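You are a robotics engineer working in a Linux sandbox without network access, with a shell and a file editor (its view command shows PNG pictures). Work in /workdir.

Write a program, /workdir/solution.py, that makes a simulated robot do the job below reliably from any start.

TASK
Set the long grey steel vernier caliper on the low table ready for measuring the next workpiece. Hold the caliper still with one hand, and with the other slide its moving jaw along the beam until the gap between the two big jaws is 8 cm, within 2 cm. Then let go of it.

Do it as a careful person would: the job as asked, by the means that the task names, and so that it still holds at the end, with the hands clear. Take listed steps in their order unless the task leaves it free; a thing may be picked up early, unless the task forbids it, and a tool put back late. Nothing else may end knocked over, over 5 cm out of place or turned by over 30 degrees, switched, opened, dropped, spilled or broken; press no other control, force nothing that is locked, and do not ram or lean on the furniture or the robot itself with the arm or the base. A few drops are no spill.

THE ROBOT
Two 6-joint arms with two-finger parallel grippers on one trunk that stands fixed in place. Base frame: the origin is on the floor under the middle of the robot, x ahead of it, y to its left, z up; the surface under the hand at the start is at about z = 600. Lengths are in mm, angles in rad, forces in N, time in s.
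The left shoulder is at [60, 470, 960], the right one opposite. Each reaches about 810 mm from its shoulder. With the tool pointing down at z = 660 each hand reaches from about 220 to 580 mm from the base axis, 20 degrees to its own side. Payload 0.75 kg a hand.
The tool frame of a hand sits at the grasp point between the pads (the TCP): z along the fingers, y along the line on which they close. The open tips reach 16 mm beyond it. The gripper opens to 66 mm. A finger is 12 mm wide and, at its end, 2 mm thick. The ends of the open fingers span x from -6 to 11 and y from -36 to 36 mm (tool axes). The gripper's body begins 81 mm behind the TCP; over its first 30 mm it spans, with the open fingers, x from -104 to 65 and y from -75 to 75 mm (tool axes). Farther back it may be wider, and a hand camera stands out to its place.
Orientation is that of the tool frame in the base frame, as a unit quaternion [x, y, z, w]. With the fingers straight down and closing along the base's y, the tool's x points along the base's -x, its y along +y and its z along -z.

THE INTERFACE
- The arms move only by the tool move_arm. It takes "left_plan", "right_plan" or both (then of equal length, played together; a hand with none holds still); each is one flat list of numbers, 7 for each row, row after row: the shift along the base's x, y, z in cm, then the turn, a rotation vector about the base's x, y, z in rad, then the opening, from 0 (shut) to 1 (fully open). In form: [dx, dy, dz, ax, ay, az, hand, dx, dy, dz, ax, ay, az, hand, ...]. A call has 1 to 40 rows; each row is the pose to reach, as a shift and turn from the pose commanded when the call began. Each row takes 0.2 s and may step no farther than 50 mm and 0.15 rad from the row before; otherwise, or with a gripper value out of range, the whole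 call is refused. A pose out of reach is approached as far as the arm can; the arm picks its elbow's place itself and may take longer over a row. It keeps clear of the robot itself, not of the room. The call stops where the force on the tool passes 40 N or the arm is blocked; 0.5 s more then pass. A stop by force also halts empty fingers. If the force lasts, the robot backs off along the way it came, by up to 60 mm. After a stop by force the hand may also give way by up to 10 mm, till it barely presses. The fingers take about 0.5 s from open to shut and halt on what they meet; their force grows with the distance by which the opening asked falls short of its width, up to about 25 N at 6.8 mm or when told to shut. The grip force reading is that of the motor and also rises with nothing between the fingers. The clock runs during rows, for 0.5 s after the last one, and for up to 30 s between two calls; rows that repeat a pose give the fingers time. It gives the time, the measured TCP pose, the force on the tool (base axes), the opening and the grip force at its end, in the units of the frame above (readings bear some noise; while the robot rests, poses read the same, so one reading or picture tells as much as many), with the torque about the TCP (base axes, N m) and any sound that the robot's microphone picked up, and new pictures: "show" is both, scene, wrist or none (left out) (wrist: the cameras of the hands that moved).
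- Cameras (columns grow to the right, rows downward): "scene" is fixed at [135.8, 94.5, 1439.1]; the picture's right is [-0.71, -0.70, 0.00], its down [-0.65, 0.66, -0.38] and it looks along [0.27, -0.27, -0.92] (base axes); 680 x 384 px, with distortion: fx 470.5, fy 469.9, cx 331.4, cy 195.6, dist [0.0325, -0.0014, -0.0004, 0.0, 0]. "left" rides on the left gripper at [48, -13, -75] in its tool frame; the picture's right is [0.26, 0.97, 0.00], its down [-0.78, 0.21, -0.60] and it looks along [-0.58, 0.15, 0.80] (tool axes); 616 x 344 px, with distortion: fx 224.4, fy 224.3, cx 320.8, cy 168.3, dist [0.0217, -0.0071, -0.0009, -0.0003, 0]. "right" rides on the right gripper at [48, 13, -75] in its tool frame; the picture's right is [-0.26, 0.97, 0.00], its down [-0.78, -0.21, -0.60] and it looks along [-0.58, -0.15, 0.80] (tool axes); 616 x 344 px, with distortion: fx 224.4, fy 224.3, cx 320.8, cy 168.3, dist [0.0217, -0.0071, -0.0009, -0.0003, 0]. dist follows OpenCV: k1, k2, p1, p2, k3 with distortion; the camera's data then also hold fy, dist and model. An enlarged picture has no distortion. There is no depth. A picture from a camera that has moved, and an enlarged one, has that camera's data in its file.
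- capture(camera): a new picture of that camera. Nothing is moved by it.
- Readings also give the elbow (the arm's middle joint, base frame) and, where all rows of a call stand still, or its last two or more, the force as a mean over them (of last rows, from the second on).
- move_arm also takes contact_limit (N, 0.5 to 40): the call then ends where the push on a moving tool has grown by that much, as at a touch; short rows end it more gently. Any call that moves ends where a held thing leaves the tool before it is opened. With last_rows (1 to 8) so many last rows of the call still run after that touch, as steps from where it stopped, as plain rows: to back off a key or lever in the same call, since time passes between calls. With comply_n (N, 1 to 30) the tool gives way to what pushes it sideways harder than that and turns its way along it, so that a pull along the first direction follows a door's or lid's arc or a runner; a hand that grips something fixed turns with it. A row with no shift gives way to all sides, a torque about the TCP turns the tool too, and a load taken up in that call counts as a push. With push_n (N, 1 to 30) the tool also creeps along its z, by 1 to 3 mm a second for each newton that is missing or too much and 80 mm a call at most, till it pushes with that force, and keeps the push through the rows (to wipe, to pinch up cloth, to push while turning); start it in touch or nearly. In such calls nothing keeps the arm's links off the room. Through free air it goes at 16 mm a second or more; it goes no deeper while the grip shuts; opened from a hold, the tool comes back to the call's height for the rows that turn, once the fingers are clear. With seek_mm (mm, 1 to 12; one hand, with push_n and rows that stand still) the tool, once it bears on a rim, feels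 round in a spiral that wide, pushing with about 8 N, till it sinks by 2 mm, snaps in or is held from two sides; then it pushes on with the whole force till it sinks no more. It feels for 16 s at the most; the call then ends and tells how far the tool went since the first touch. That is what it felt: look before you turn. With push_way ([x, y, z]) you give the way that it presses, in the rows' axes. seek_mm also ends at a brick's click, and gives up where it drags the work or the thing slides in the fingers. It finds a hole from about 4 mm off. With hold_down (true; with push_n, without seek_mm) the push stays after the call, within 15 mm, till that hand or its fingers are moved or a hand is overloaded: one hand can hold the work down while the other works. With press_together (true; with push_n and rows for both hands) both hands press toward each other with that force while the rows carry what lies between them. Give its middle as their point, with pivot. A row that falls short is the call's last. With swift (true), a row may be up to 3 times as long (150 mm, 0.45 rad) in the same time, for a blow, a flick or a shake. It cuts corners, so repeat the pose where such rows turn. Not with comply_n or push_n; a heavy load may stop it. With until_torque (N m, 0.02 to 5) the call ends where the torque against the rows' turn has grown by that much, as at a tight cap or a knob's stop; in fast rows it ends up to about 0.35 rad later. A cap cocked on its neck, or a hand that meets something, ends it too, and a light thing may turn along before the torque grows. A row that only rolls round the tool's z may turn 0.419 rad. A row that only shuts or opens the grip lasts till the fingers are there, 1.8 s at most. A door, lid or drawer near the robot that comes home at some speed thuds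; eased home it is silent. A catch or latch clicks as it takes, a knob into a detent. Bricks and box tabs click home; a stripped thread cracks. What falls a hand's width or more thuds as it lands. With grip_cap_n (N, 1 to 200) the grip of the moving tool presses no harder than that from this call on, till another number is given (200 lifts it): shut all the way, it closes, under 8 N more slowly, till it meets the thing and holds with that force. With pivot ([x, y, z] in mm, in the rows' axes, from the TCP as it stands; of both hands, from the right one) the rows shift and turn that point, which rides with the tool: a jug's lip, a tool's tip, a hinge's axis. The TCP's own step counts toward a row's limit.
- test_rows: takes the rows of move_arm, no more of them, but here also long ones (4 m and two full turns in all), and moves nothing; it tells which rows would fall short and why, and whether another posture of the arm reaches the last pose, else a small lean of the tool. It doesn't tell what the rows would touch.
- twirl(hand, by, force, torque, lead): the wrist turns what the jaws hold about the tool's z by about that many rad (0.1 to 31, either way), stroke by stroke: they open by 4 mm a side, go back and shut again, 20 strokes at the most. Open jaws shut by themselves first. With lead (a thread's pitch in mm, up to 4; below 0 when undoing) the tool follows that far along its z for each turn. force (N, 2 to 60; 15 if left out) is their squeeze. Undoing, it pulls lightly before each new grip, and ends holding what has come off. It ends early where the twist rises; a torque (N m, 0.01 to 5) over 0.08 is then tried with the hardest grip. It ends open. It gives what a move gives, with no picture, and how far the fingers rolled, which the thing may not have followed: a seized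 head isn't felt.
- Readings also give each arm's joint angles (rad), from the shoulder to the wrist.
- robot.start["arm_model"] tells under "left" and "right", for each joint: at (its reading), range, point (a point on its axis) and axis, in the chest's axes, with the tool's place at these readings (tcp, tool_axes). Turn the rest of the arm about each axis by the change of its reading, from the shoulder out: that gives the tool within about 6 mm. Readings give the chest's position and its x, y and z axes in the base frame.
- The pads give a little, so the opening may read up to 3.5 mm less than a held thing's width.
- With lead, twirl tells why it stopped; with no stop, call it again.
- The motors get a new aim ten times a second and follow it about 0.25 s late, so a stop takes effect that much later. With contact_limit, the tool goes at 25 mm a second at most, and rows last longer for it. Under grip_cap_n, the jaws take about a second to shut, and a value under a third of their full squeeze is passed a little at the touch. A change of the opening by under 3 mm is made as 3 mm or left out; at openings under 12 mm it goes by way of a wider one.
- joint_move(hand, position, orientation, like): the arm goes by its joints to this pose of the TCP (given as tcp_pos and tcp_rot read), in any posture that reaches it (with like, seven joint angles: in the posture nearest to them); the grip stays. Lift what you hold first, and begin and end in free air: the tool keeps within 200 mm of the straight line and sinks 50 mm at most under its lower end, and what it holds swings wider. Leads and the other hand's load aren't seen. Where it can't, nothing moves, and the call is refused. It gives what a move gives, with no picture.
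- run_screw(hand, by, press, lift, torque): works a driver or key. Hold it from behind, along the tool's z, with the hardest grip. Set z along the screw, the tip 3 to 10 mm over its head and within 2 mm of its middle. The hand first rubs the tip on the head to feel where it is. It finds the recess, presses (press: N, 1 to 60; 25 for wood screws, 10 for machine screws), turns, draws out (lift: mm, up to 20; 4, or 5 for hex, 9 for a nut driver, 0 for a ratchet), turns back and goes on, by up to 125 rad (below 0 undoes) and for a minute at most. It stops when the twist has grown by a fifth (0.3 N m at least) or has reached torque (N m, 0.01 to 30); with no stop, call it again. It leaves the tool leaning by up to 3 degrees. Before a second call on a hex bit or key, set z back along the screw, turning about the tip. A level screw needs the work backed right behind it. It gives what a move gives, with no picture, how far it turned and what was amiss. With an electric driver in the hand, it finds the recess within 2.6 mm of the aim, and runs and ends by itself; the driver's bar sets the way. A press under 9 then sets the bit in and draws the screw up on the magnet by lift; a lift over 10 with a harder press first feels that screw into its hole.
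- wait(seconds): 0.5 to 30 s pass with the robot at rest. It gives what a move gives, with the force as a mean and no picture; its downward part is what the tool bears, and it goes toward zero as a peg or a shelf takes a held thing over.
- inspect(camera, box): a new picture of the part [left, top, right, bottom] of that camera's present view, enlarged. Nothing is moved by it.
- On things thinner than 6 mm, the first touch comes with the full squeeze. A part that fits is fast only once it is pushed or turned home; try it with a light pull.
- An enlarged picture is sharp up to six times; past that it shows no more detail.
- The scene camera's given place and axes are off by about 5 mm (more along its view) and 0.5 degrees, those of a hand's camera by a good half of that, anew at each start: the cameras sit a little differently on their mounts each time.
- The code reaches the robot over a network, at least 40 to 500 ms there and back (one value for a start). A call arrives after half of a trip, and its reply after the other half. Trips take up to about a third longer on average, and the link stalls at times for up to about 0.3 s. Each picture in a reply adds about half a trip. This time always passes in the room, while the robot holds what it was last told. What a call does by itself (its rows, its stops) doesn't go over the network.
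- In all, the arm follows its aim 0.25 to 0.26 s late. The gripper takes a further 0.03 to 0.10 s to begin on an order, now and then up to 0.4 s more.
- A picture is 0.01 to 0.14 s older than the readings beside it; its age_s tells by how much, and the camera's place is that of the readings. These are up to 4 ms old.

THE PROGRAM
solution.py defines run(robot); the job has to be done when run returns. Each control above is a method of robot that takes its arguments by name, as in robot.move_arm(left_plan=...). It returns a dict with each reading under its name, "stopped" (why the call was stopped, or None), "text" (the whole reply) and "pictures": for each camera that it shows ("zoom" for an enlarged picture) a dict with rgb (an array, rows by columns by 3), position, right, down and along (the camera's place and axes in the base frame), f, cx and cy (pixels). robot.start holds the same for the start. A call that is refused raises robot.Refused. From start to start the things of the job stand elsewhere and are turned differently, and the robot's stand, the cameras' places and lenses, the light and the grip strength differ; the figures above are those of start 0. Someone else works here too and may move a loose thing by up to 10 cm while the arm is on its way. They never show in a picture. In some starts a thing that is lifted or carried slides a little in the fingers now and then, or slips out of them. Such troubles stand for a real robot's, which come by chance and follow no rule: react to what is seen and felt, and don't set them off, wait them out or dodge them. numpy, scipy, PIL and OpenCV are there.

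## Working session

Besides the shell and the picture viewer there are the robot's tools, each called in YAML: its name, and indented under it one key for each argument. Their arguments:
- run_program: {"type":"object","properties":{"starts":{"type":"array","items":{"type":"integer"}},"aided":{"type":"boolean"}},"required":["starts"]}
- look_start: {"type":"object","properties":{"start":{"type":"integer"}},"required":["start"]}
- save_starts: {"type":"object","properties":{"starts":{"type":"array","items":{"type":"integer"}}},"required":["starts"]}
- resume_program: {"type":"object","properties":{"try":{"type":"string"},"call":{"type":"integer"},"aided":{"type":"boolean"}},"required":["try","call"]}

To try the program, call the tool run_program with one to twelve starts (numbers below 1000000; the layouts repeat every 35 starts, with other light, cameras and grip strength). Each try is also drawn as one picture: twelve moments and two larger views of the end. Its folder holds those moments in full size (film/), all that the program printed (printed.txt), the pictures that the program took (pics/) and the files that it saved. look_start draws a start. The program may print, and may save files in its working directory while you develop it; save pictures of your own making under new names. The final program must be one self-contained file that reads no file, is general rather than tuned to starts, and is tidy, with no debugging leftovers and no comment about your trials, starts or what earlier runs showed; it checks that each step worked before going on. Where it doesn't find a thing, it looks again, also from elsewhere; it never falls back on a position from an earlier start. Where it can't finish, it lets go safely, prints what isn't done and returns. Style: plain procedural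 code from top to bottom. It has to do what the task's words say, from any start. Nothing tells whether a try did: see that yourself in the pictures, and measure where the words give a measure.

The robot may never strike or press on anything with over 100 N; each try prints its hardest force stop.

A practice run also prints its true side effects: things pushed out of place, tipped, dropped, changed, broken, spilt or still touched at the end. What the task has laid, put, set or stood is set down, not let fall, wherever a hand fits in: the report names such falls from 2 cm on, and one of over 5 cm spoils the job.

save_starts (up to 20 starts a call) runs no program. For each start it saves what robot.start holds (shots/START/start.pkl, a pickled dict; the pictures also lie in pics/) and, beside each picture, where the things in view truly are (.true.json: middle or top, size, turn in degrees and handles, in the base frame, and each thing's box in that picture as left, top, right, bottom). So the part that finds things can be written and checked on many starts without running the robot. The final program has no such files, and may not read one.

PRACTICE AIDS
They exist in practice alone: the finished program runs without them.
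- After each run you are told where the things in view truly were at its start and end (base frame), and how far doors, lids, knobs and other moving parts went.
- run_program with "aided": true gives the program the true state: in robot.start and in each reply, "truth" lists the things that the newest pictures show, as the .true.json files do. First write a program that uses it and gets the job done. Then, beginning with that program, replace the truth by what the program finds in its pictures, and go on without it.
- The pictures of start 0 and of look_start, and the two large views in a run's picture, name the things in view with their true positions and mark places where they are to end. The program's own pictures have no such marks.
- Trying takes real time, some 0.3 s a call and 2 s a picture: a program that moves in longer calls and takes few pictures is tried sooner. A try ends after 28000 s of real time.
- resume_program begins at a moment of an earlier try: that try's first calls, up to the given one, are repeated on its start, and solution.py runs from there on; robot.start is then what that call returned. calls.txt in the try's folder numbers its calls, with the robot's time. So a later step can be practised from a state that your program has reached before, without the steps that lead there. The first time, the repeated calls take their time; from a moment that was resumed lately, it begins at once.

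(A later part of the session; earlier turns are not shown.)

```bash
cd /workdir; cat dev/src.py
```

```text
"""Open a vernier caliper to 8 cm: one hand holds the beam, the other draws the slider along it.

Lengths are in mm. The caliper's frame has its origin under the head end of the beam, u along the
beam toward the tail and v to the left of that. A place is (x, y, yaw) of this frame on the table.
"""
from collections import namedtuple
from itertools import product
import pickle  # dbg

import cv2
import numpy as np
from scipy.ndimage import gaussian_filter1d, map_coordinates
from scipy.spatial.transform import Rotation

GOAL_GAP = 80.0
TABLE_Z = 600.0
UP = np.array([0.0, 0.0, 1.0])
LOG = []  # dbg


def dbg(*a):  # dbg
    with open('dbg.txt', 'a') as f: print('   ', *[np.round(x, 1) if isinstance(x, (np.ndarray, float)) else x for x in a], file=f)  # dbg
def dbg_fit(f):  # dbg
    return None if f is None else (f.origin.round(1).tolist(), np.degrees(Rotation.from_matrix(f.axes).as_euler('ZXY')).round(1).tolist(), 'gap %.1f match %.2f n %d jaws %.2f' % (f.gap, f.match, f.count, f.jaws))  # dbg
def dbg_truth(r):  # dbg
    T = {t['name']: t for t in r.get('truth', [])}  # dbg
    c = T.get('long vernier caliper')  # dbg
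    if c:  # dbg
        a = np.radians(c['yaw'])  # dbg
        return 'TRUE', (np.array(c['centre'][:2]) - 154 * np.array([np.cos(a), np.sin(a)]) + 19.3 * np.array([-np.sin(a), np.cos(a)])).round().tolist(), c['yaw'], 'tilt', c['tilt'], c['foot_top_z'], T.get('long vernier caliper slider', {}).get('now')  # dbg
    return ''  # dbg
def box(u0, u1, v0, v1):
    return [(u0, v0), (u1, v0), (u1, v1), (u0, v1)]


# The shut caliper: outline, bottom and top of each part, and whether it rides on the slider.
PARTS = [
    (box(0, 308, -8.6, 8.6), 2, 7, 0),                                             # beam
    ([(0, -8.6), (2.3, -49.5), (14, -75.3), (19, -75.3), (19, -8.6)], 0, 7, 0),    # fixed big jaw
    (box(7.5, 19, 8.6, 21), 1, 5, 0),
    ([(19, 21), (26.5, 21), (25.3, 27.5), (20.5, 36), (19, 36)], 1, 4, 0),         # fixed small jaw
    (box(19, 73, -21.5, 14.7), 0, 6, 1),                                           # slider
    ([(19, -21.5), (19, -75.3), (24, -75.3), (35.8, -49.5), (38, -21.5)], 1, 6, 1),  # moving big jaw
    (box(19, 31, 14.7, 20.7), 1, 6, 1),
    ([(11.7, 15.5), (19, 15.5), (19, 37), (18, 37), (13.2, 27.5)], 4, 6, 1),       # moving small jaw
    (box(52, 68, -29, -21.5), 2, 6, 1),                                            # thumb pad
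    (box(84.3, 99, -21.3, 14.7), 0, 6, 1),                                         # rear block
]
MIDDLE_U, TAIL_U, BEAM_WIDTH = 154.0, 289.0, 17.2
BLOCK_U, BLOCK_V, BLOCK_WIDTH = 91.6, -3.3, 36.0    # the slider is held here, clear of the lock screw

# The robot: links, joint limits, the shelf that carries the arms, and a hand as balls (x, y, z, radius).
SHOULDER = {'left': np.array([60.0, 470.0, 960.0]), 'right': np.array([60.0, -470.0, 960.0])}
PARK = {'left': np.array([400.0, 376.0, 820.0]), 'right': np.array([400.0, -376.0, 820.0])}
UPPER_ARM, FOREARM, WRIST_TO_TCP, TCP_TO_TIP, FULL_OPENING = 305.9, 300.0, 199.8, 16.0, 66.0
LOWEST_UPPER_ARM, ROLL_LIMIT = 0.152, 3.05
SHELF_X, SHELF_BOTTOM = 172.0, 768.0
HAND_BALLS = np.array([(0, 20, -5, 14), (0, -20, -5, 14), (0, 28, -45, 24), (0, -28, -45, 24),
                       (0, 53, -90, 29), (0, -53, -90, 29), (0, 20, -95, 30), (0, -20, -95, 30),
                       (48, 0, -78, 22), (-84, 0, -117, 32), (-40, 0, -120, 25), (0, 0, -130, 34),
                       (0, 0, -165, 32), (0, 0, -200, 35)], float)
FOREARM_BALLS = np.array([(40, 38), (80, 38), (120, 34), (170, 28), (220, 28), (270, 34)], float)
RADII = np.r_[HAND_BALLS[:, 3], FOREARM_BALLS[:, 1]]
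FINGER = np.array([(-9, -3, 18), (9, -3, 18), (9, 5, 18), (-9, 5, 18), (-20, -1, -55), (22, 0, -55),
                   (22, 45, -50), (-25, 45, -55), (22, 22, -25)], float)
LOW, HOVER = 22.0, 50.0    # heights of the fingertips: just clear of the caliper, and for a first look

LEAST_ROOM, AMPLE_ROOM = 16.0, 32.0
AT_HOME = 10.0
ROUNDS, ROUNDS_FOR_PUTTING_BACK = 22, 6

Fit = namedtuple('Fit', 'origin axes gap match count jaws')
Grip = namedtuple('Grip', 'hand u v width pitch roll flip')


class Setback(Exception):
    """A step did not work out; the hands let go and the job is taken up from a fresh look."""


# ---------------------------------------------------------------- geometry of the arms

def turn(axis, angle):
    """Rotation matrices about x, y or z (0, 1, 2), for one angle or an array of them."""
    angle = np.asarray(angle, float)
    i, j = (axis + 1) % 3, (axis + 2) % 3
    m = np.zeros(angle.shape + (3, 3))
    m[..., axis, axis] = 1
    m[..., i, i] = m[..., j, j] = np.cos(angle)
    m[..., j, i], m[..., i, j] = np.sin(angle), -np.sin(angle)
    return m


def wrap(angle):
    return (angle + np.pi) % (2 * np.pi) - np.pi


def turn_between(start, end):
    return Rotation.from_matrix(end @ start.T).as_rotvec()


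def arm_angles(hand, pos, axes):
    """Heading, slopes of upper arm and forearm, and the three wrist angles of a tool pose."""
    x, y, z = np.moveaxis(pos - WRIST_TO_TCP * axes[..., 2] - SHOULDER[hand], -1, 0)
    heading, out = np.arctan2(y, x), np.hypot(x, y)
    far = np.hypot(out, z)
    bend = np.arccos(np.clip((UPPER_ARM ** 2 + far ** 2 - FOREARM ** 2) / (2 * UPPER_ARM * far), -1, 1))
    upper = np.arctan2(z, out) + bend
    fore = np.arctan2(z - UPPER_ARM * np.sin(upper), out - UPPER_ARM * np.cos(upper))
    a = turn(1, fore) @ turn(2, -heading) @ axes
    return np.stack([heading, upper, fore, np.arctan2(a[..., 1, 2], -a[..., 2, 2]),
                     np.arccos(np.clip(a[..., 0, 2], -1, 1)), np.arctan2(a[..., 0, 1], -a[..., 0, 0])], -1)


def tool_pose(hand, q):
    upper, fore = turn(2, q[0]) @ turn(1, -q[1]), turn(2, q[0]) @ turn(1, -q[2])
    axes = fore @ turn(0, q[3]) @ turn(1, q[4]) @ turn(0, q[5]) @ turn(1, np.pi / 2)
    return SHOULDER[hand] + UPPER_ARM * upper[:, 0] + FOREARM * fore[:, 0] + WRIST_TO_TCP * axes[:, 2], axes


def arm_balls(hand, pos, axes):
    q = arm_angles(hand, pos, axes)
    along = (turn(2, q[..., 0]) @ turn(1, -q[..., 2]))[..., None, :, 0]
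    balls = pos[..., None, :] + HAND_BALLS[:, :3] @ axes.swapaxes(-1, -2)
    return np.concatenate([balls, balls[..., -1:, :] - FOREARM_BALLS[:, :1] * along], -2)


def shelf_room(pos, axes):
    balls = pos[..., None, :] + HAND_BALLS[:, :3] @ axes.swapaxes(-1, -2)
    gaps = np.hypot(np.maximum(balls[..., 0] - SHELF_X, 0), np.maximum(SHELF_BOTTOM - balls[..., 2], 0))
    return (gaps - HAND_BALLS[:, 3]).min(-1)


def off_shelf(pos, axes):
    """The tool pose, moved ahead as far as it takes to clear the shelf."""
    for _ in range(5):
        pos = pos + [max(20 - shelf_room(pos, axes), 0), 0, 0]
    return pos, axes


def room(hand, pos, axes):
    """About how many mm a tool pose lies within the arm's reach, joint limits and the shelf."""
    q = arm_angles(hand, pos, axes)
    x, y, z = np.moveaxis(pos - WRIST_TO_TCP * axes[..., 2] - SHOULDER[hand], -1, 0)
    drop = z - UPPER_ARM * np.sin(LOWEST_UPPER_ARM)
    reach = UPPER_ARM * np.cos(LOWEST_UPPER_ARM) + np.sqrt(np.maximum(FOREARM ** 2 - drop ** 2, 0))
    return np.min([reach - np.hypot(x, y), shelf_room(pos, axes), 100 * (ROLL_LIMIT - np.abs(q[..., 5])),
                   100 * (q[..., 4] - 0.1), 100 * (2.2 - np.abs(q[..., 3]))], 0)


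def frame(place):
    return np.concatenate([place[..., :2], place[..., 2:] * 0 + TABLE_Z], -1), turn(2, place[..., 2])


def place_of(fit):
    return np.r_[fit.origin[:2], np.arctan2(fit.axes[1, 0], fit.axes[0, 0])]


def grip_pose(origin, axes, grip, lift=0.0):
    """The tool pose of a grip across the beam, with the fingertips `lift` above the table."""
    facing = np.diag([-1.0, 1, -1] if grip.flip else [1.0, -1, -1])
    tool = axes @ turn(0, grip.roll) @ turn(1, grip.pitch) @ facing
    lean = np.sin(grip.pitch)
    tip = origin + axes @ [grip.u - 6 * lean, grip.v, 6 * abs(lean)] + lift * UP
    return tip - TCP_TO_TIP * tool[..., 2], tool


def grip_room(place, grip):
    return np.minimum(*[room(grip.hand, *grip_pose(*frame(place), grip, lift)) for lift in (0, LOW)])


# ---------------------------------------------------------------- seeing the caliper

def outline(gap, step):
    """Rows of u, v, outward normal, bottom, top and 'rides on the slider' round the silhouette."""
    shapes = [np.float32(shape) + np.float32([gap * rides, 0]) for shape, _, _, rides in PARTS]
    rows = []
    for shape, (_, bottom, top, rides) in zip(shapes, PARTS):
        for a, b in zip(shape, np.roll(shape, -1, 0)):
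            length = np.linalg.norm(b - a)
            normal = np.array([b[1] - a[1], a[0] - b[0]]) / length
            count = int((length - 2) // step) + 1 if length > 4 else 0
            for s in (np.arange(count) - (count - 1) / 2) * step + length / 2:
                p = a + (b - a) * s / length
                beside = [tuple(map(float, p + d * normal)) for d in (1, 4.5)]
                if all(cv2.pointPolygonTest(other, q, False) < 0 for other in shapes for q in beside):
                    rows.append([*p, *normal, bottom, top, rides])
    return np.array(rows)


def project(pic, points):
    d = points - pic['position']
    depth = np.maximum(d @ pic['along'], 1.0)
    x, y = d @ pic['right'] / depth, d @ pic['down'] / depth
    if 'dist' in pic:
        k1, k2, p1, p2, k3 = pic['dist']
        r = np.minimum(x * x + y * y, 4.0)
        gain = 1 + r * (k1 + r * (k2 + r * k3))
        x, y = x * gain + 2 * p1 * x * y + p2 * (r + 2 * x * x), y * gain + p1 * (r + 2 * y * y) + 2 * p2 * x * y
    return np.stack([pic['cx'] + pic['f'] * x, pic['cy'] + pic.get('fy', pic['f']) * y], -1)


def read_picture(pic, fingers=None):
    """Adds `warmth` (low on steel, high on table and floor) and `clear` (not behind the fingers)."""
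    logs = np.log(cv2.GaussianBlur(pic['rgb'].astype(np.float32), (0, 0), 0.7) + 6)
    clear = np.zeros(logs.shape[:2], np.float32)
    clear[2:-2, 2:-2] = 1
    if fingers is not None:
        pos, axes, width = fingers
        for side in (-1, 1):
            corners = project(pic, pos + ((FINGER + [0, width / 2, 0]) * [1, side, 1]) @ axes.T)
            cv2.fillConvexPoly(clear, cv2.convexHull(corners.astype(np.int32)), 0)
    return dict(pic, warmth=logs[..., 0] - logs[..., 2], clear=clear)


def from_above(pic, image, xs, ys, z):
    """An image of that picture, resampled on a level grid: rows go along y, columns along x."""
    grid = np.stack([*np.meshgrid(xs, ys), np.full((len(ys), len(xs)), z)], -1)
    return cv2.remap(image, project(pic, grid).astype(np.float32), None, cv2.INTER_LINEAR)


def search(pic, points, centre, span, yaws, cell):
    """Scores the outline at each yaw with its middle within `span` of `centre`; best places first."""
    pad, half = int(180 / cell), int(span / cell)
    steps = np.arange(-half - pad, half + pad + 1) * cell
    grid = (centre[0] + steps, centre[1] + steps, TABLE_Z + 4)
    clear = cv2.erode(from_above(pic, pic['clear'], *grid), np.ones((3, 3)))
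    gy, gx = np.gradient(cv2.GaussianBlur(from_above(pic, pic['warmth'], *grid), (0, 0), 1.0))
    gx, gy = [cv2.GaussianBlur(g * clear / np.sqrt(gx * gx + gy * gy + 0.04 ** 2), (0, 0), 1.0) for g in (gx, gy)]
    size, found = 2 * half + 1, []
    for yaw in yaws:
        t = turn(2, yaw)[:2, :2]
        cells = np.rint((points[:, :2] - [MIDDLE_U, 0]) @ t.T / cell).astype(int) + pad
        score = np.zeros((size, size), np.float32)
        for (i, j), (nx, ny) in zip(cells, np.float32(points[:, 2:4] @ t.T)):
            score += nx * gx[j:j + size, i:i + size] + ny * gy[j:j + size, i:i + size]
        j, i = np.unravel_index(score.argmax(), score.shape)
        found.append((score[j, i], np.r_[centre[:2] + steps[[i + pad, j + pad]] - MIDDLE_U * t[:, 0], yaw]))
    return [place for _, place in sorted(found, key=lambda item: -item[0])]


def find_edges(pic, origin, axes, points, span):
    """For each outline point: its place and normal, and the offset and height of the colour step."""
    normals = points[:, 2:4] @ axes[:, :2].T
    places = origin + points[:, :2] @ axes[:, :2].T
    side_shows = ((pic['position'] - places) * normals).sum(1) > 0
    places = places + np.where(side_shows, points[:, 4], points[:, 5])[:, None] * axes[:, 2]
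    offsets = np.arange(-span - 2, span + 2.01, 0.25)
    pixels = project(pic, places[:, None] + offsets[:, None] * normals[:, None])
    at = [pixels[..., 1], pixels[..., 0]]
    clear = map_coordinates(pic['clear'], at, order=0) > 0
    profile = gaussian_filter1d(map_coordinates(pic['warmth'], at, order=1, mode='nearest'), 2.0, axis=1)
    slope = np.gradient(profile, axis=1) * clear * np.exp(-0.5 * (offsets / (1.2 * span)) ** 2)
    best, rows = 8 + slope[:, 8:-8].argmax(1), np.arange(len(points))
    height = profile[rows, best + 7] - profile[rows, best - 7]
    return places, normals, offsets[best], height, clear[:, np.abs(offsets) <= 2].all(1)


def refine(pic, origin, axes, gap, tilt):
    """Fits pose and gap to the picture's edges. `tilt` is how far the camera may be off, in rad."""
    prior = np.array([20, 20, 2, tilt, tilt, 0.2, 2]) ** -2.0
    total, points, first_gap = np.zeros(7), outline(gap, 2.0), gap
    for span in (9, 6, 4, 3, 2, 2):
        moved = points + np.outer(points[:, 6], np.eye(7)[0] * (gap - first_gap))
        places, normals, offset, height, seen = find_edges(pic, origin, axes, moved, span)
        if seen.sum() < 25:
            return Fit(origin, axes, gap, 0.0, 0, 0.0)
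        sight = np.cross(np.cross(axes[:, 2], normals), places + offset[:, None] * normals - pic['position'])
        sight /= np.linalg.norm(sight, axis=1)[:, None]
        miss = (sight * (pic['position'] - places)).sum(1)
        centre = places[seen].mean(0)
        jac = np.c_[sight, np.cross(places - centre, sight), sight @ axes[:, 0] * points[:, 6]]
        step = np.zeros(7)
        for _ in range(6):
            weight = seen * np.clip(height / 0.2, 0, 1) ** 2 / (1 + (4 * (miss - jac @ step) / span) ** 2) ** 2
            step = np.linalg.solve(jac.T @ (jac * weight[:, None]) + np.diag(prior),
                                   jac.T @ (weight * miss) - prior * total)
        t = Rotation.from_rotvec(step[3:6]).as_matrix()
        origin, axes, gap = centre + t @ (origin - centre) + step[:3], t @ axes, max(gap + step[6], 0.0)
        total += step
    good = seen & (height > 0.1) & (np.abs(offset) < 1.6)
    jaws = min(good[(points[:, 1] < -22) & (points[:, 6] == rides)].mean() for rides in (0, 1))
    return Fit(origin, axes, gap, good[seen].mean(), good.sum(), jaws)


def support(fit):
    """The outline points that the picture bears out, less those that it does not."""
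    return fit.count * (2 - 1 / fit.match) if fit.count else -np.inf


def likely_gap(pic, origin, axes):
    points = outline(0, 2.0)
    points = points[(points[:, 6] == 1) & (points[:, 0] > 19.5)]
    scores = []
    for gap in range(0, 201, 2):
        _, _, offset, height, seen = find_edges(pic, origin + gap * axes[:, 0], axes, points, 3)
< truncated lines 297-503 >
...np.array(shift) / 10), *(s * np.array(spin)), opening] for s in shares]})


def travel(robot, state, goals, opening):
    """Takes hands through free air to the given arm angles, rolling the wrist early on."""
    starts = {hand: arm_angles(hand, *pose(state, hand)) for hand in goals}
    count = int(max(np.abs(goals[hand] - starts[hand]) @ [16, 16, 12, 12, 12, 0] for hand in goals)) + 2
    count = max(count, *[int(abs(goals[hand][5] - starts[hand][5]) * 16) for hand in goals])
    count += count // 4
    shares = np.linspace(0, 1, count + 1)[:, None] * [1, 1, 1, 1, 1, 1.4]
    paths = {}
    for hand, start in starts.items():
        poses = [tool_pose(hand, q) for q in start + np.minimum(shares, 1) * (goals[hand] - start)]
        paths[hand] = poses[:1] + [off_shelf(*p) for p in poses[1:]]
    for first in range(0, count, 38):
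        plans = {}
        for hand, path in paths.items():
            (pos, axes), ahead = path[first], path[first + 1:first + 39]
            plans[hand] = [[*(p - pos) / 10, *turn_between(axes, a), opening] for p, a in ahead + ahead[-1:]]
        play(robot, state, plans)


def steer(robot, state, hand, pos, axes, opening, tries, pace=10.0):
    """Corrects the soft arm by its readings until the tool is at the pose; returns the miss."""
    for _ in range(tries):
        at, facing = pose(state, hand)
        spin = turn_between(facing, axes)
        if np.linalg.norm((pos - at) * [1, 1, 0.5]) < 2 and np.linalg.norm(spin) < 0.02:
            break
        nudge(robot, state, hand, pos - at, opening, spin, pace)
    return np.linalg.norm(pos - pose(state, hand)[0])


def ease_off(robot, state, hand, opening):
    """Takes the downward push off, since fingertips that bear on the table stick to it as they open or shut."""
    nudge(robot, state, hand, np.clip((state[hand + '_ft_force'][2] + 1) / 2.3, 0, 10) * UP, opening)


def touch_down(robot, state, hand, pos, axes, opening, depth):
    """Lowers the fingertips onto the table, or past its edge to `depth` below the pose, and eases off.

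    The force reading holds the joints' friction, so a touch is a stall with more than the force of sinking freely.
    """
    for _ in range(25):
        at, facing = pose(state, hand)
        if at[2] < pos[2] - depth:
            break
        gain, step = (0.8, 3.5) if at[2] > pos[2] + 8 else (0.0, 2.0)
        nudge(robot, state, hand, [*gain * (pos - at)[:2], -step], opening, gain * turn_between(facing, axes))
        push = state[hand + '_ft_force'][2]
        if at[2] - pose(state, hand)[0][2] > 0.5 * step and push < 22:
            state['friction'] = max(state['friction'], push)
        elif push > state['friction'] + 4:
            break
    ease_off(robot, state, hand, opening)


def withdraw(robot, state):
    for hand in sorted(SHOULDER, key=lambda hand: -state[hand + '_width']):
        pos, axes = pose(state, hand)
        if pos[2] < TABLE_Z + TCP_TO_TIP + HOVER - 10:
            width = min(state[hand + '_width'], FULL_OPENING)
            ease_off(robot, state, hand, 0 if state[hand + '_finger_force'] > 8 else max(width, 0) / FULL_OPENING)
            opening = min(width + 26, FULL_OPENING) / FULL_OPENING
            nudge(robot, state, hand, 2 * UP, opening)
            for lift in (LOW + 8, HOVER + 5):
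                above = np.r_[pos[:2], max(TABLE_Z + TCP_TO_TIP + lift, pos[2])]
                steer(robot, state, hand, *(off_shelf(above, axes) if lift > HOVER else (above, axes)), opening, 1)
    goals = {}
    for hand in SHOULDER:
        goals[hand] = arm_angles(hand, PARK[hand], turn(1, np.pi))
        goals[hand][5] = np.clip(arm_angles(hand, *pose(state, hand))[5], -2.6, 2.6)
    travel(robot, state, goals, 1.0)


def stand_back(robot, state):
    """Lets go, lifts the hands and takes them out to the sides."""
    for _ in range(4):
        try:
            withdraw(robot, state)
        except Setback as trouble:
            print('While drawing back: %s.' % trouble)
            dbg('WITHDRAW', trouble)  # dbg
        if all(np.linalg.norm(pose(state, hand)[0] - PARK[hand]) < 60 for hand in SHOULDER):
            return
    raise Setback('the hands could not be drawn back')


# ---------------------------------------------------------------- the steps of the job

def scene_picture(robot):
    return read_picture(robot.capture(camera='scene')['pictures']['scene'])


def hand_picture(robot, state, hand):
    reply = robot.capture(camera=hand)
    LOG.append((hand, reply['pictures'][hand], pose(state, hand), state[hand + '_width'], reply.get('truth')))  # dbg
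    return read_picture(reply['pictures'][hand], (*pose(state, hand), state[hand + '_width']))


def scene_look(robot, pic):
    fit = find_anywhere(pic, 0.005)
    corners = project(pic, fit.origin + np.array(box(-25, 333, -100, 60)) @ fit.axes[:, :2].T)
    size = np.array(pic['rgb'].shape[1::-1])
    low = np.clip(corners.min(0), 0, size - 40)
    high = np.clip(corners.max(0), low + 40, size)
    reply = robot.inspect(camera='scene', box=[int(n) for n in (*low, *high)])
    LOG.append(('scene', pic['rgb'], reply['pictures']['zoom'], fit))  # dbg
    dbg('scene', dbg_fit(fit), dbg_truth(reply))  # dbg
    return refine(read_picture(reply['pictures']['zoom']), fit.origin, fit.axes, fit.gap, 0.005)


def hand_look(robot, state, hand):
    travel(robot, state, {hand: arm_angles(hand, SHOULDER[hand] * [0, 0.2, 0] + [350, 0, 820], turn(1, -2.9))}, 1.0)
    pic = hand_picture(robot, state, hand)
    stand_back(robot, state)
    return pic, find_anywhere(pic, 0.05)


def is_whole(fit):
    return fit.match > 0.55 and fit.count > 150 and fit.jaws > 0.35


def survey(robot, state):
    """Finds the caliper and the free table with the scene camera; a hand's camera adds what that misses."""
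    state['scene'] = scene_picture(robot)
    fit = scene_look(robot, state['scene'])
    dbg('found', dbg_fit(fit))  # dbg
    if is_whole(fit):
        return fit, bare_table(state['scene'], fit)
    for hand in ('right', 'left'):
        pic, near = hand_look(robot, state, hand)
        dbg('found', hand, dbg_fit(near))  # dbg
        if is_whole(near):
            fit = find_near(state['scene'], Fit(*frame(place_of(near)), *near[2:]), 0.005)
            if fit.match > 0.55 and fit.count > 120:
                return fit._replace(gap=near.gap), bare_table(state['scene'], fit)
            return near, bare_table(pic, near)
    raise Setback('the caliper was not found')


def has_left(robot, state, fit):
    """Whether bare table now shows where the caliper was surveyed. An arm in the way is grey or dark."""
    spots = [(u, 0, 7) for u in range(5, 305, 4)] + [(10, v, 7) for v in range(-48, 0, 4)]
    before, now = state['scene'], scene_picture(robot)
    bare = (now['warmth'] > before['warmth'] + 0.2) & (now['rgb'][..., 0] > 0.55 * before['rgb'][..., 0])
    columns, rows = project(before, fit.origin + np.array(spots) @ fit.axes.T).T
    dbg('bare', map_coordinates(np.uint8(bare), [rows, columns], order=0).sum())  # dbg
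    return map_coordinates(np.uint8(bare), [rows, columns], order=0).sum() >= 6


def sight(robot, state, grip, expected, first=False):
    """The caliper as the hand's own camera sees it, which takes out the arm's errors."""
    pic = hand_picture(robot, state, grip.hand)
    fit = find_near(pic, expected, 0.07) if first else refine(pic, *expected[:3], 0.07)
    dbg('sight', dbg_fit(fit))  # dbg
    LOG.append(('fit', grip, expected, fit))  # dbg
    if fit.match < 0.5:
        raise Setback('the caliper is not where it was seen')
    return fit


def aim(fit, grip):
    """The tool pose for a grip on the sighted caliper, eased toward the planned lean if reach is short."""
    yaw, roll, _ = Rotation.from_matrix(fit.axes).as_euler('ZXY')
    spot = fit.origin + fit.axes @ [grip.u, grip.v, 0]
    for share in (1.0, 0.6, 0.3, 0.0):
        axes = turn(2, yaw) @ turn(0, share * np.clip(roll, -0.1, 0.1))
        pos, tool = grip_pose(spot, axes, grip._replace(u=0, v=0))
        if room(grip.hand, pos, tool) > 6:
            return pos, tool
    raise Setback('the caliper is out of reach')


def holds(state, grip):
    return abs(state[grip.hand + '_width'] - grip.width) < 4.5 and state[grip.hand + '_finger_force'] > 8


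def grasp(robot, state, grip, surveyed):
    """Comes down astride the caliper until the fingertips touch the table, and shuts. Returns the last sight."""
    hand, opening = grip.hand, min(grip.width + 26, FULL_OPENING) / FULL_OPENING
    dbg('GRASP', hand, grip.u, np.degrees(grip[4:6]), grip.flip)  # dbg
    travel(robot, state, {hand: arm_angles(hand, *grip_pose(*frame(place_of(surveyed)), grip, HOVER))}, opening)
    fit = sight(robot, state, grip, surveyed, first=True)
    pos, axes = aim(fit, grip)
    state['friction'] = 3.0
    for lift in (LOW + 5, LOW - 4):
        steer(robot, state, hand, pos + lift * UP, axes, opening, 1)
        state['friction'] = max(state['friction'], min(state[hand + '_ft_force'][2], 18))
    fit = sight(robot, state, grip, fit)
    touch_down(robot, state, hand, *aim(fit, grip), opening, 9)
    if not state['touched'] and has_left(robot, state, surveyed):
        raise Setback('the caliper has been moved')
    fit = sight(robot, state, grip, fit)
    pos, axes = aim(fit, grip)
    miss = fit.axes.T @ (pose(state, hand)[0] - pos)
    dbg('miss', miss, np.degrees(fit.axes.T @ turn_between(axes, pose(state, hand)[1])), 'friction', float(state['friction']))  # dbg
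    if abs(miss[0]) > (7 if grip.width == BLOCK_WIDTH else 12) or abs(miss[1]) > 9:
        raise Setback('the fingers did not come down astride the caliper')
    # A leaning hand meets the table with one finger first; with the fingers closer, both get lower.
    state['touched'], opening = True, (grip.width + 10) / FULL_OPENING
    nudge(robot, state, hand, (0, 0, 0), opening)
    touch_down(robot, state, hand, *pose(state, hand), opening, 3)
    play(robot, state, {hand: [[0] * 7] * 3})
    if not holds(state, grip):
        raise Setback('the grip missed')
    return fit


def carry(robot, state, grip, pos, axes, others=()):
    """Takes the shut hand one step on, watching every grip."""
    miss = steer(robot, state, grip.hand, pos, axes, 0, 1, pace=6.0)
    if not all(holds(state, held) for held in (grip, *others)):
        raise Setback('a grip was lost')
    if miss > 30:
        raise Setback('the hand could not follow')


def shift(robot, state, grip, fit, goal):
    """Draws the caliper over the table to another place and sets it down."""
    place = place_of(fit)
    grasp(robot, state, grip, fit)
    first_pos, first_axes = pose(state, grip.hand)
    origin, start = frame(place)
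    count = int(distance(place, goal) / 15) + 1
    for share in [*np.arange(1, count + 1) / count, 1]:
        new_origin, new = frame(between(place, goal, share))
        pos = first_pos + new_origin - origin + grip.u * (new - start)[:, 0]
        axes = new @ start.T @ first_axes
        for _ in range(6):    # a caliper that is pressed onto the table twists in the grip or catches on the edge
            if pose(state, grip.hand)[0][2] < pos[2] + 2.5:
                nudge(robot, state, grip.hand, 3 * UP, 0)
        carry(robot, state, grip, pos + 6 * UP, axes)
    touch_down(robot, state, grip.hand, pos, axes, 0, -2)


def set_gap(robot, state, hold, slide, fit):
    """Holds the beam by its tail and draws the slider to the wanted gap."""
    grasp(robot, state, hold, fit)
    seen = grasp(robot, state, slide, fit)
    first_pos, axes = pose(state, slide.hand)
    anchor = pose(state, hold.hand)[0]
    along = turn(2, place_of(seen)[2])[:, 0]
    way = GOAL_GAP - fit.gap
    count = int(abs(way) / 20) + 1
    for share in [*np.arange(1, count + 1) / count, 1]:
        given = (pose(state, hold.hand)[0] - anchor) @ along
        carry(robot, state, slide, first_pos + (share * way + given) * along + 2 * UP, axes, [hold])
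    robot.capture(camera='scene')  # dbg


def run(robot):
    state = dict(robot.start, touched=False)
    home = place = gap = None
    is_set, failed_places, failed_grips = False, [], []
    for rounds_left in range(ROUNDS, -1, -1):
        gap = grip = pair = None
        try:
            stand_back(robot, state)
            fit, table = survey(robot, state)
            last, place, gap = place, place_of(fit), fit.gap
            if home is None:
                home = place
            elif not state['touched'] and distance(place, last) > 15:
                print('Someone has moved the caliper; only what the robot has shifted is to be undone.')
                home = home + place - last
                dbg('HOME', home * [1, 1, 57.3])  # dbg
            state['touched'] = False
            is_set = abs(gap - GOAL_GAP) <= (14 if is_set else 8)
            is_home = distance(place, home) < AT_HOME
            if is_set or rounds_left <= ROUNDS_FOR_PUTTING_BACK:
                if is_home or rounds_left == 0:
                    break
                grip, goal = plan_return(place, gap, home, table, failed_grips)
                if grip is None or distance(goal, home) > distance(place, home) - 5:
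                    break
                print('Putting the caliper back in its place.')
                dbg('goal', goal * [1, 1, 57.3], 'dist', float(distance(place, goal)), 'left', float(distance(goal, home)))  # dbg
                shift(robot, state, grip, fit, goal)
                continue
            if sum(distance(place, old) < 25 for old in failed_places) < 2:
                pair = plan_job(place[None], gap, LEAST_ROOM if is_home else LEAST_ROOM - 4)[1][0]
            if pair is not None:
                print('Holding the beam and sliding the jaw from a gap of %.0f mm.' % gap)
                set_gap(robot, state, *pair, fit)
                continue
            grip, goal = plan_reach(place, gap, home, table, failed_places, failed_grips)
            print('Drawing the caliper to where both hands reach it.')
            dbg('goal', goal * [1, 1, 57.3], 'dist', float(distance(place, goal)))  # dbg
            shift(robot, state, grip, fit, goal)
        except Setback as trouble:
            print('Setback: %s.' % trouble)
            dbg('SETBACK', trouble)  # dbg
            failed_places += [place] if pair else []
            failed_grips += [grip] if grip else []
    if gap is None:
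        print('Not done: the gap could not be checked.')
    elif abs(gap - GOAL_GAP) > 20:
        print('Not done: the gap is %.0f mm instead of %.0f mm.' % (gap, GOAL_GAP))
    else:
        print('The gap is %.0f mm and the hands are clear.' % gap)
    if home is not None and distance(place, home) > 2.5 * AT_HOME:
        print('Not done: the caliper is not back in its place.')
    dbg('from home', float(distance(place, home)))  # dbg
    pickle.dump([tuple(tuple(x) if isinstance(x, (Fit, Grip)) else x for x in e) for e in LOG], open('log.pkl', 'wb'))  # dbg
```

```bash
cd /workdir; ls runs | tail -20; cat dev/sum.sh dev/log.sh; dev/log.sh runs/026_start16 | cut -c1-260 | head -120
```

```text
022_start11
023_start10
024_start10
025_start1
025_start10
025_start11
025_start12
025_start3
025_start6
025_start7
025_start9
026_start12
026_start13
026_start14
026_start16
026_start17
026_start18
026_start19
026_start7
026_start9
#!/bin/bash
for r in "$@"; do echo "== $r"; /workdir/dev/log.sh $r | grep -E "^ (found|goal|GRASP|SETBACK|WITHDRAW|HOME|from home|miss|bare|scene)|out of reach" | sed -e 's/^ scene .*) T/   T/' | cut -c1-170; done
#!/bin/bash
sed -e "s/('TRUE', /T/; s/'tilt', //; s/(the readings are from after the stop).*//; s/  */ /g" $1/dbg.txt | cut -c1-230
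 6.1 left d [ 4.4 243.9 3.9] [-0.6 -0.9 29.8] -> [398. 373.1 817.1] F [13.0, -5.4, -5.6] w 65.9 T[440.0, -182.0], 94.0, 0, [600.0, 607.0], 2.0) 
 6.1 right d [-64.4 -9.1 1.1] [ 0.4 -0.9 1. ] -> [ 399.3 -376.7 814.9] F [13.8, 4.0, -6.1] w 65.9 T[440.0, -182.0], 94.0, 0, [600.0, 607.0], 2.0) 
 scene ([446.4, -190.0, 599.1], [94.1, 0.1, -0.0], 'gap 3.4 match 0.92 n 390 jaws 0.98') T[440.0, -182.0], 94.0, 0, [600.0, 607.0], 2.0)
 found ([446.8, -189.7, 598.1], [94.1, 0.1, -0.1], 'gap 2.0 match 0.82 n 349 jaws 0.98')
 goal [ 386.8 -189.7 94.1] dist 60.0
 GRASP left 285 [12. 0.] 0
 16.7 left d [ 28.3 -276.5 -150.2] [ -7.7 -12.8 -114.8] -> [427.2 102.4 673.7] F [-10.3, 10.1, 7.3] w 42.8 T[440.0, -182.0], 94.0, 0, [600.0, 607.0], 2.0) 
 near ([434.1, -181.1, 598.0], [93.1, 0.1, 0.8], 'gap 2.2 match 0.54 n 225 jaws 0.00') ([433.8, -179.4, 590.5], [93.1, 1.4, -1.5], 'gap 2.3 match 0.62 n 259 jaws 0.07')
 sight ([433.8, -179.4, 590.5], [93.1, 1.4, -1.5], 'gap 2.3 match 0.62 n 259 jaws 0.07')
 18.7 left d [ -8.4 4.7 -31.7] [ 0.4 -0.9 -1. ] -> [422.6 103.4 645.7] F [4.1, -3.0, 5.2] w 42.8 T[488.0, -191.0], 73.0, 0, [600.0, 607.0], 2.0) 
 20.0 left d [ -3.8 3.7 -12.7] [ 0.8 0.3 -0.4] -> [416.7 108. 631.1] F [-3.0, 4.4, 6.5] w 42.8 T[488.0, -191.0], 73.0, 0, [600.0, 607.0], 2.0) 
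 sight ([432.6, -180.0, 588.0], [92.7, 1.2, -2.6], 'gap 2.3 match 0.01 n 6 jaws 0.00')
 SETBACK the caliper is not where it was seen
 21.4 left d [0. 0. 3.3] [0. 0. 0.] -> [415.7 108.8 630.3] F [5.5, -3.6, -0.7] w 42.8 T[488.0, -191.0], 73.0, 0, [600.0, 607.0], 2.0) 
 22.5 left d [0. 0. 2.] [0. 0. 0.] -> [413.8 110.4 629.1] F [5.8, -4.5, -3.2] w 65.9 T[488.0, -191.0], 73.0, 0, [600.0, 607.0], 2.0) 
 23.8 left d [ 2.9 -2.4 16.9] [-0.2 -0.4 0. ] -> [411.8 111.9 633.3] F [10.0, -8.9, -12.5] w 65.9 T[488.0, -191.0], 73.0, 0, [600.0, 607.0], 2.0) 
 25.5 left d [ 4.9 -3.9 37.7] [-0.8 -1. 0.1] -> [417.5 107.4 669.5] F [7.2, -7.3, -11.6] w 65.9 T[488.0, -191.0], 73.0, 0, [600.0, 607.0], 2.0) 
 32.6 left d [-17.5 268.6 150.5] [11.5 0.3 14.5] -> [405.3 366.1 833.5] F [12.7, -4.4, -6.9] w 65.9 T[488.0, -191.0], 73.0, 0, [600.0, 607.0], 2.0) 
 32.6 right d [0.9 0.8 3.2] [ 0. -0.9 0.4] -> [ 399.3 -376.2 817.7] F [7.1, 2.5, -9.0] w 65.9 T[488.0, -191.0], 73.0, 0, [600.0, 607.0], 2.0) 
 scene ([491.9, -199.0, 599.6], [73.0, 0.1, 0.0], 'gap 4.1 match 0.95 n 403 jaws 0.98') T[488.0, -191.0], 73.0, 0, [600.0, 607.0], 2.0)
 found ([492.2, -198.7, 597.7], [72.8, 0.2, -0.0], 'gap 2.6 match 0.83 n 355 jaws 0.98')
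 HOME [ 492.2 -198.7 72.8]
 SETBACK there is no way to bring the caliper within reach of both hands
 37.3 left d [ -5.3 9.9 -13.5] [0.9 0.8 0.4] -> [400.8 376.4 826.8] F [4.7, -2.3, -0.2] w 65.9 T[488.0, -191.0], 73.0, 0, [600.0, 607.0], 2.0) 
 37.3 right d [0.7 0.2 2.3] [ 0.1 -0.2 -0.1] -> [ 399.7 -376. 818.9] F [4.8, -0.3, -8.8] w 65.9 T[488.0, -191.0], 73.0, 0, [600.0, 607.0], 2.0) 
 scene ([491.5, -199.1, 600.0], [73.0, 0.1, -0.0], 'gap 4.4 match 0.94 n 400 jaws 0.98') T[488.0, -191.0], 73.0, 0, [600.0, 607.0], 2.0)
 found ([491.9, -198.6, 598.1], [72.8, 0.2, -0.1], 'gap 2.6 match 0.80 n 344 jaws 0.98')
 SETBACK there is no way to bring the caliper within reach of both hands
 41.8 left d [-0.8 -0.4 -6.8] [ 0.3 0.9 -0.1] -> [399.3 377. 822.9] F [-11.0, 2.9, 2.8] w 65.9 T[488.0, -191.0], 73.0, 0, [600.0, 607.0], 2.0) 
 41.8 right d [ 0.3 -0. 1.1] [ 0. -0.1 0. ] -> [ 399.9 -375.5 820.1] F [4.4, 1.2, -9.2] w 65.9 T[488.0, -191.0], 73.0, 0, [600.0, 607.0], 2.0) 
 scene ([491.5, -199.0, 600.1], [73.0, 0.1, -0.0], 'gap 4.2 match 0.95 n 404 jaws 0.98') T[488.0, -191.0], 73.0, 0, [600.0, 607.0], 2.0)
 found ([491.9, -198.6, 598.3], [72.8, 0.2, -0.1], 'gap 2.5 match 0.81 n 347 jaws 0.98')
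 SETBACK there is no way to bring the caliper within reach of both hands
 46.8 left d [ 0.7 -1. -2.9] [ 0.2 0.3 -0.3] -> [399.8 376.8 819.7] F [-11.4, 2.7, 2.4] w 65.9 T[488.0, -191.0], 73.0, 0, [600.0, 607.0], 2.0) 
 46.8 right d [ 0.1 -0.5 -0.1] [ 0. -0. -0.1] -> [ 400.4 -375.7 820.8] F [5.6, 1.1, -6.9] w 65.9 T[488.0, -191.0], 73.0, 0, [600.0, 607.0], 2.0) 
 scene ([491.5, -198.9, 600.2], [73.0, 0.1, 0.0], 'gap 4.2 match 0.95 n 404 jaws 0.98') T[488.0, -191.0], 73.0, 0, [600.0, 607.0], 2.0)
 found ([491.9, -198.5, 598.5], [72.8, 0.2, -0.1], 'gap 2.5 match 0.79 n 339 jaws 0.98')
 SETBACK there is no way to bring the caliper within reach of both hands
 51.6 left d [ 0.2 -0.8 0.3] [ 0.2 0. -0.3] -> [400. 376.8 819.9] F [-10.4, 4.0, 1.5] w 65.9 T[488.0, -191.0], 73.0, 0, [600.0, 607.0], 2.0) 
 51.6 right d [-0.4 -0.3 -0.8] [-0. 0.1 -0.1] -> [ 400.7 -375.7 821.3] F [11.5, 3.5, -4.2] w 65.9 T[488.0, -191.0], 73.0, 0, [600.0, 607.0], 2.0) 
 scene ([491.9, -199.4, 599.7], [73.1, 0.1, 0.0], 'gap 4.5 match 0.96 n 406 jaws 0.98') T[488.0, -191.0], 73.0, 0, [600.0, 607.0], 2.0)
 found ([492.2, -198.7, 597.9], [72.8, 0.2, -0.1], 'gap 2.5 match 0.68 n 341 jaws 0.55')
 SETBACK there is no way to bring the caliper within reach of both hands
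 56.6 left d [ 0. -0.8 0.1] [-0.4 0. 0.5] -> [400.4 375.4 820.3] F [-10.3, 2.5, 0.9] w 65.9 T[488.0, -191.0], 73.0, 0, [600.0, 607.0], 2.0) 
 56.6 right d [-0.7 -0.3 -1.3] [-0. 0.3 -0.2] -> [ 400.3 -375.9 821. ] F [12.6, 3.1, -4.1] w 65.9 T[488.0, -191.0], 73.0, 0, [600.0, 607.0], 2.0) 
 scene ([491.8, -199.1, 599.6], [73.0, 0.1, 0.0], 'gap 4.2 match 0.94 n 401 jaws 0.98') T[488.0, -191.0], 73.0, 0, [600.0, 607.0], 2.0)
 found ([492.2, -198.7, 597.7], [72.8, 0.2, -0.0], 'gap 2.6 match 0.79 n 339 jaws 1.00')
 SETBACK there is no way to bring the caliper within reach of both hands
 61.5 left d [-0.4 0.6 -0.3] [-0.1 -0.1 0.1] -> [400.8 375.2 820.2] F [-5.2, 1.3, 3.5] w 65.9 T[488.0, -191.0], 73.0, 0, [600.0, 607.0], 2.0) 
 61.5 right d [-0.3 -0.1 -1. ] [-0.1 0.5 -0. ] -> [ 398.6 -376.8 821.2] F [-5.9, -1.3, -5.2] w 65.9 T[488.0, -191.0], 73.0, 0, [600.0, 607.0], 2.0) 
 scene ([491.4, -199.3, 600.1], [73.0, 0.1, 0.0], 'gap 4.5 match 0.95 n 403 jaws 0.98') T[488.0, -191.0], 73.0, 0, [600.0, 607.0], 2.0)
 found ([491.9, -198.6, 598.3], [72.8, 0.2, -0.0], 'gap 2.6 match 0.80 n 343 jaws 1.00')
 SETBACK there is no way to bring the caliper within reach of both hands
 66.3 left d [-0.8 0.8 -0.2] [-0.1 -0.1 0.2] -> [400.9 375.2 819.1] F [5.6, -0.9, 2.2] w 65.9 T[488.0, -191.0], 73.0, 0, [600.0, 607.0], 2.0) 
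 66.3 right d [ 1.4 0.8 -1.2] [ 0.1 0.1 -0.2] -> [ 400.4 -375.7 823.4] F [-8.6, -2.8, -2.9] w 65.9 T[488.0, -191.0], 73.0, 0, [600.0, 607.0], 2.0) 
 scene ([491.8, -198.9, 599.7], [73.0, 0.1, 0.0], 'gap 4.2 match 0.95 n 404 jaws 0.98') T[488.0, -191.0], 73.0, 0, [600.0, 607.0], 2.0)
 found ([492.2, -198.7, 597.9], [72.8, 0.2, -0.0], 'gap 2.5 match 0.82 n 352 jaws 0.98')
 SETBACK there is no way to bring the caliper within reach of both hands
 70.8 left d [-0.9 0.8 0.9] [0.1 0.1 0. ] -> [400. 375.8 818.5] F [4.2, -2.4, -1.4] w 65.9 T[488.0, -191.0], 73.0, 0, [600.0, 607.0], 2.0) 
 70.8 right d [-0.4 -0.3 -3.4] [-0.2 0.2 0.2] -> [ 403. -374.9 824. ] F [0.1, 0.3, 3.8] w 65.9 T[488.0, -191.0], 73.0, 0, [600.0, 607.0], 2.0) 
 scene ([492.5, -198.9, 599.2], [73.1, 0.1, 0.0], 'gap 3.8 match 0.94 n 401 jaws 0.98') T[488.0, -191.0], 73.0, 0, [600.0, 607.0], 2.0)
 found ([492.6, -198.8, 597.3], [72.8, 0.2, -0.0], 'gap 2.6 match 0.83 n 354 jaws 0.98')
 SETBACK there is no way to bring the caliper within reach of both hands
 75.5 left d [-0. 0.2 1.5] [0. 0. 0.] -> [399.4 376.1 818.3] F [2.5, -1.3, -3.3] w 65.9 T[488.0, -191.0], 73.0, 0, [600.0, 607.0], 2.0) 
 75.5 right d [-3. -1.1 -4. ] [-0.2 0.7 0. ] -> [ 402.4 -375.9 822.2] F [-1.4, -0.1, 5.2] w 65.9 T[488.0, -191.0], 73.0, 0, [600.0, 607.0], 2.0) 
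 scene ([491.7, -198.8, 600.2], [73.0, 0.1, 0.0], 'gap 4.1 match 0.93 n 396 jaws 0.98') T[488.0, -191.0], 73.0, 0, [600.0, 607.0], 2.0)
 found ([492.0, -198.6, 598.5], [72.8, 0.2, -0.1], 'gap 2.4 match 0.80 n 341 jaws 0.98')
 SETBACK there is no way to bring the caliper within reach of both hands
 80.2 left d [ 0.6 -0.1 1.7] [-0.1 -0.1 0.1] -> [398.5 376.8 818.4] F [-1.1, -1.9, -4.1] w 65.9 T[488.0, -191.0], 73.0, 0, [600.0, 607.0], 2.0) 
 80.2 right d [-2.4 -0.1 -2.2] [-0.2 0.5 0.3] -> [ 400.4 -376.3 820.2] F [3.1, -1.1, 5.6] w 65.9 T[488.0, -191.0], 73.0, 0, [600.0, 607.0], 2.0) 
 scene ([491.8, -199.0, 599.4], [73.0, 0.1, 0.0], 'gap 4.2 match 0.94 n 400 jaws 0.98') T[488.0, -191.0], 73.0, 0, [600.0, 607.0], 2.0)
 found ([492.4, -198.7, 597.4], [72.8, 0.3, -0.1], 'gap 2.5 match 0.79 n 338 jaws 0.98')
 SETBACK there is no way to bring the caliper within reach of both hands
 84.7 left d [ 1.5 -0.8 1.6] [-0.1 -0.3 -0. ] -> [398. 376.7 818.8] F [1.9, -1.6, -3.5] w 65.9 T[488.0, -191.0], 73.0, 0, [600.0, 607.0], 2.0) 
 84.7 right d [-0.4 0.3 -0.2] [ 0.3 0.3 -0.6] -> [ 397.2 -375.4 818.8] F [-6.8, -1.8, 3.8] w 65.9 T[488.0, -191.0], 73.0, 0, [600.0, 607.0], 2.0) 
 scene ([491.3, -199.0, 600.4], [73.0, 0.1, -0.0], 'gap 4.2 match 0.95 n 403 jaws 0.98') T[488.0, -191.0], 73.0, 0, [600.0, 607.0], 2.0)
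 found ([491.8, -198.5, 598.6], [72.8, 0.2, -0.1], 'gap 2.5 match 0.81 n 345 jaws 1.00')
 SETBACK there is no way to bring the caliper within reach of both hands
 89.3 left d [ 2. -0.7 1.2] [ 0.2 -0.5 -0.5] -> [398.7 376.8 819.3] F [-2.4, 0.8, -5.1] w 65.9 T[488.0, -191.0], 73.0, 0, [600.0, 607.0], 2.0) 
 89.3 right d [ 2.8 -0.6 1.2] [-0.1 -0.7 0.2] -> [ 397.7 -376.9 818.3] F [-5.6, -2.0, 3.1] w 65.9 T[488.0, -191.0], 73.0, 0, [600.0, 607.0], 2.0) 
 scene ([491.9, -198.6, 599.9], [73.0, 0.0, 0.1], 'gap 3.8 match 0.94 n 399 jaws 0.98') T[488.0, -191.0], 73.0, 0, [600.0, 607.0], 2.0)
 found ([492.1, -198.6, 598.2], [72.8, 0.2, 0.0], 'gap 2.6 match 0.80 n 343 jaws 0.98')
 SETBACK there is no way to bring the caliper within reach of both hands
 93.8 left d [ 1.3 -0.8 0.7] [ 0.1 -0.4 -0.4] -> [401.2 376.6 821.1] F [-3.4, 1.4, -4.8] w 65.9 T[488.0, -191.0], 73.0, 0, [600.0, 607.0], 2.0) 
 93.8 right d [2.3 0.9 1.7] [ 0.3 -0.6 -0.2] -> [ 398.7 -376.1 818.2] F [-8.0, -1.4, 2.3] w 65.9 T[488.0, -191.0], 73.0, 0, [600.0, 607.0], 2.0) 
 scene ([492.2, -198.8, 599.4], [73.0, 0.1, 0.0], 'gap 3.9 match 0.94 n 401 jaws 0.98') T[488.0, -191.0], 73.0, 0, [600.0, 607.0], 2.0)
 found ([492.5, -198.8, 597.7], [72.8, 0.2, -0.0], 'gap 2.5 match 0.80 n 340 jaws 0.98')
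 SETBACK there is no way to bring the caliper within reach of both hands
 98.5 left d [-1.2 -0.6 -1.1] [-0.3 0.1 0.4] -> [403.1 374.8 821.2] F [7.7, -1.9, -1.5] w 65.9 T[488.0, -191.0], 73.0, 0, [600.0, 607.0], 2.0) 
 98.5 right d [1.3 0.1 1.8] [-0.1 -0.5 0.3] -> [ 401.2 -376.4 818.4] F [-2.1, -0.9, 0.8] w 65.9 T[488.0, -191.0], 73.0, 0, [600.0, 607.0], 2.0) 
 scene ([491.5, -199.1, 599.7], [72.9, 0.0, 0.1], 'gap 4.5 match 0.94 n 401 jaws 0.98') T[488.0, -191.0], 73.0, 0, [600.0, 607.0], 2.0)
 found ([492.3, -198.7, 597.8], [72.8, 0.2, 0.0], 'gap 2.6 match 0.71 n 353 jaws 0.61')
 SETBACK there is no way to bring the caliper within reach of both hands
 103.2 left d [-3.1 1.2 -1.2] [0.1 0.7 0.2] -> [401.7 375.3 821.1] F [3.4, -1.3, -2.6] w 65.9 T[488.0, -191.0], 73.0, 0, [600.0, 607.0], 2.0) 
 103.2 right d [-1.2 0.4 1.6] [-0. 0.1 0.1] -> [ 401.5 -375.7 818.7] F [1.7, -0.8, -3.5] w 65.9 T[488.0, -191.0], 73.0, 0, [600.0, 607.0], 2.0) 
 scene ([491.3, -199.0, 599.9], [72.9, 0.1, 0.0], 'gap 4.3 match 0.94 n 400 jaws 0.98') T[488.0, -191.0], 73.0, 0, [600.0, 607.0], 2.0)
 found ([491.9, -198.6, 598.2], [72.8, 0.2, -0.1], 'gap 2.5 match 0.82 n 346 jaws 0.98')
 from home 0.3
```

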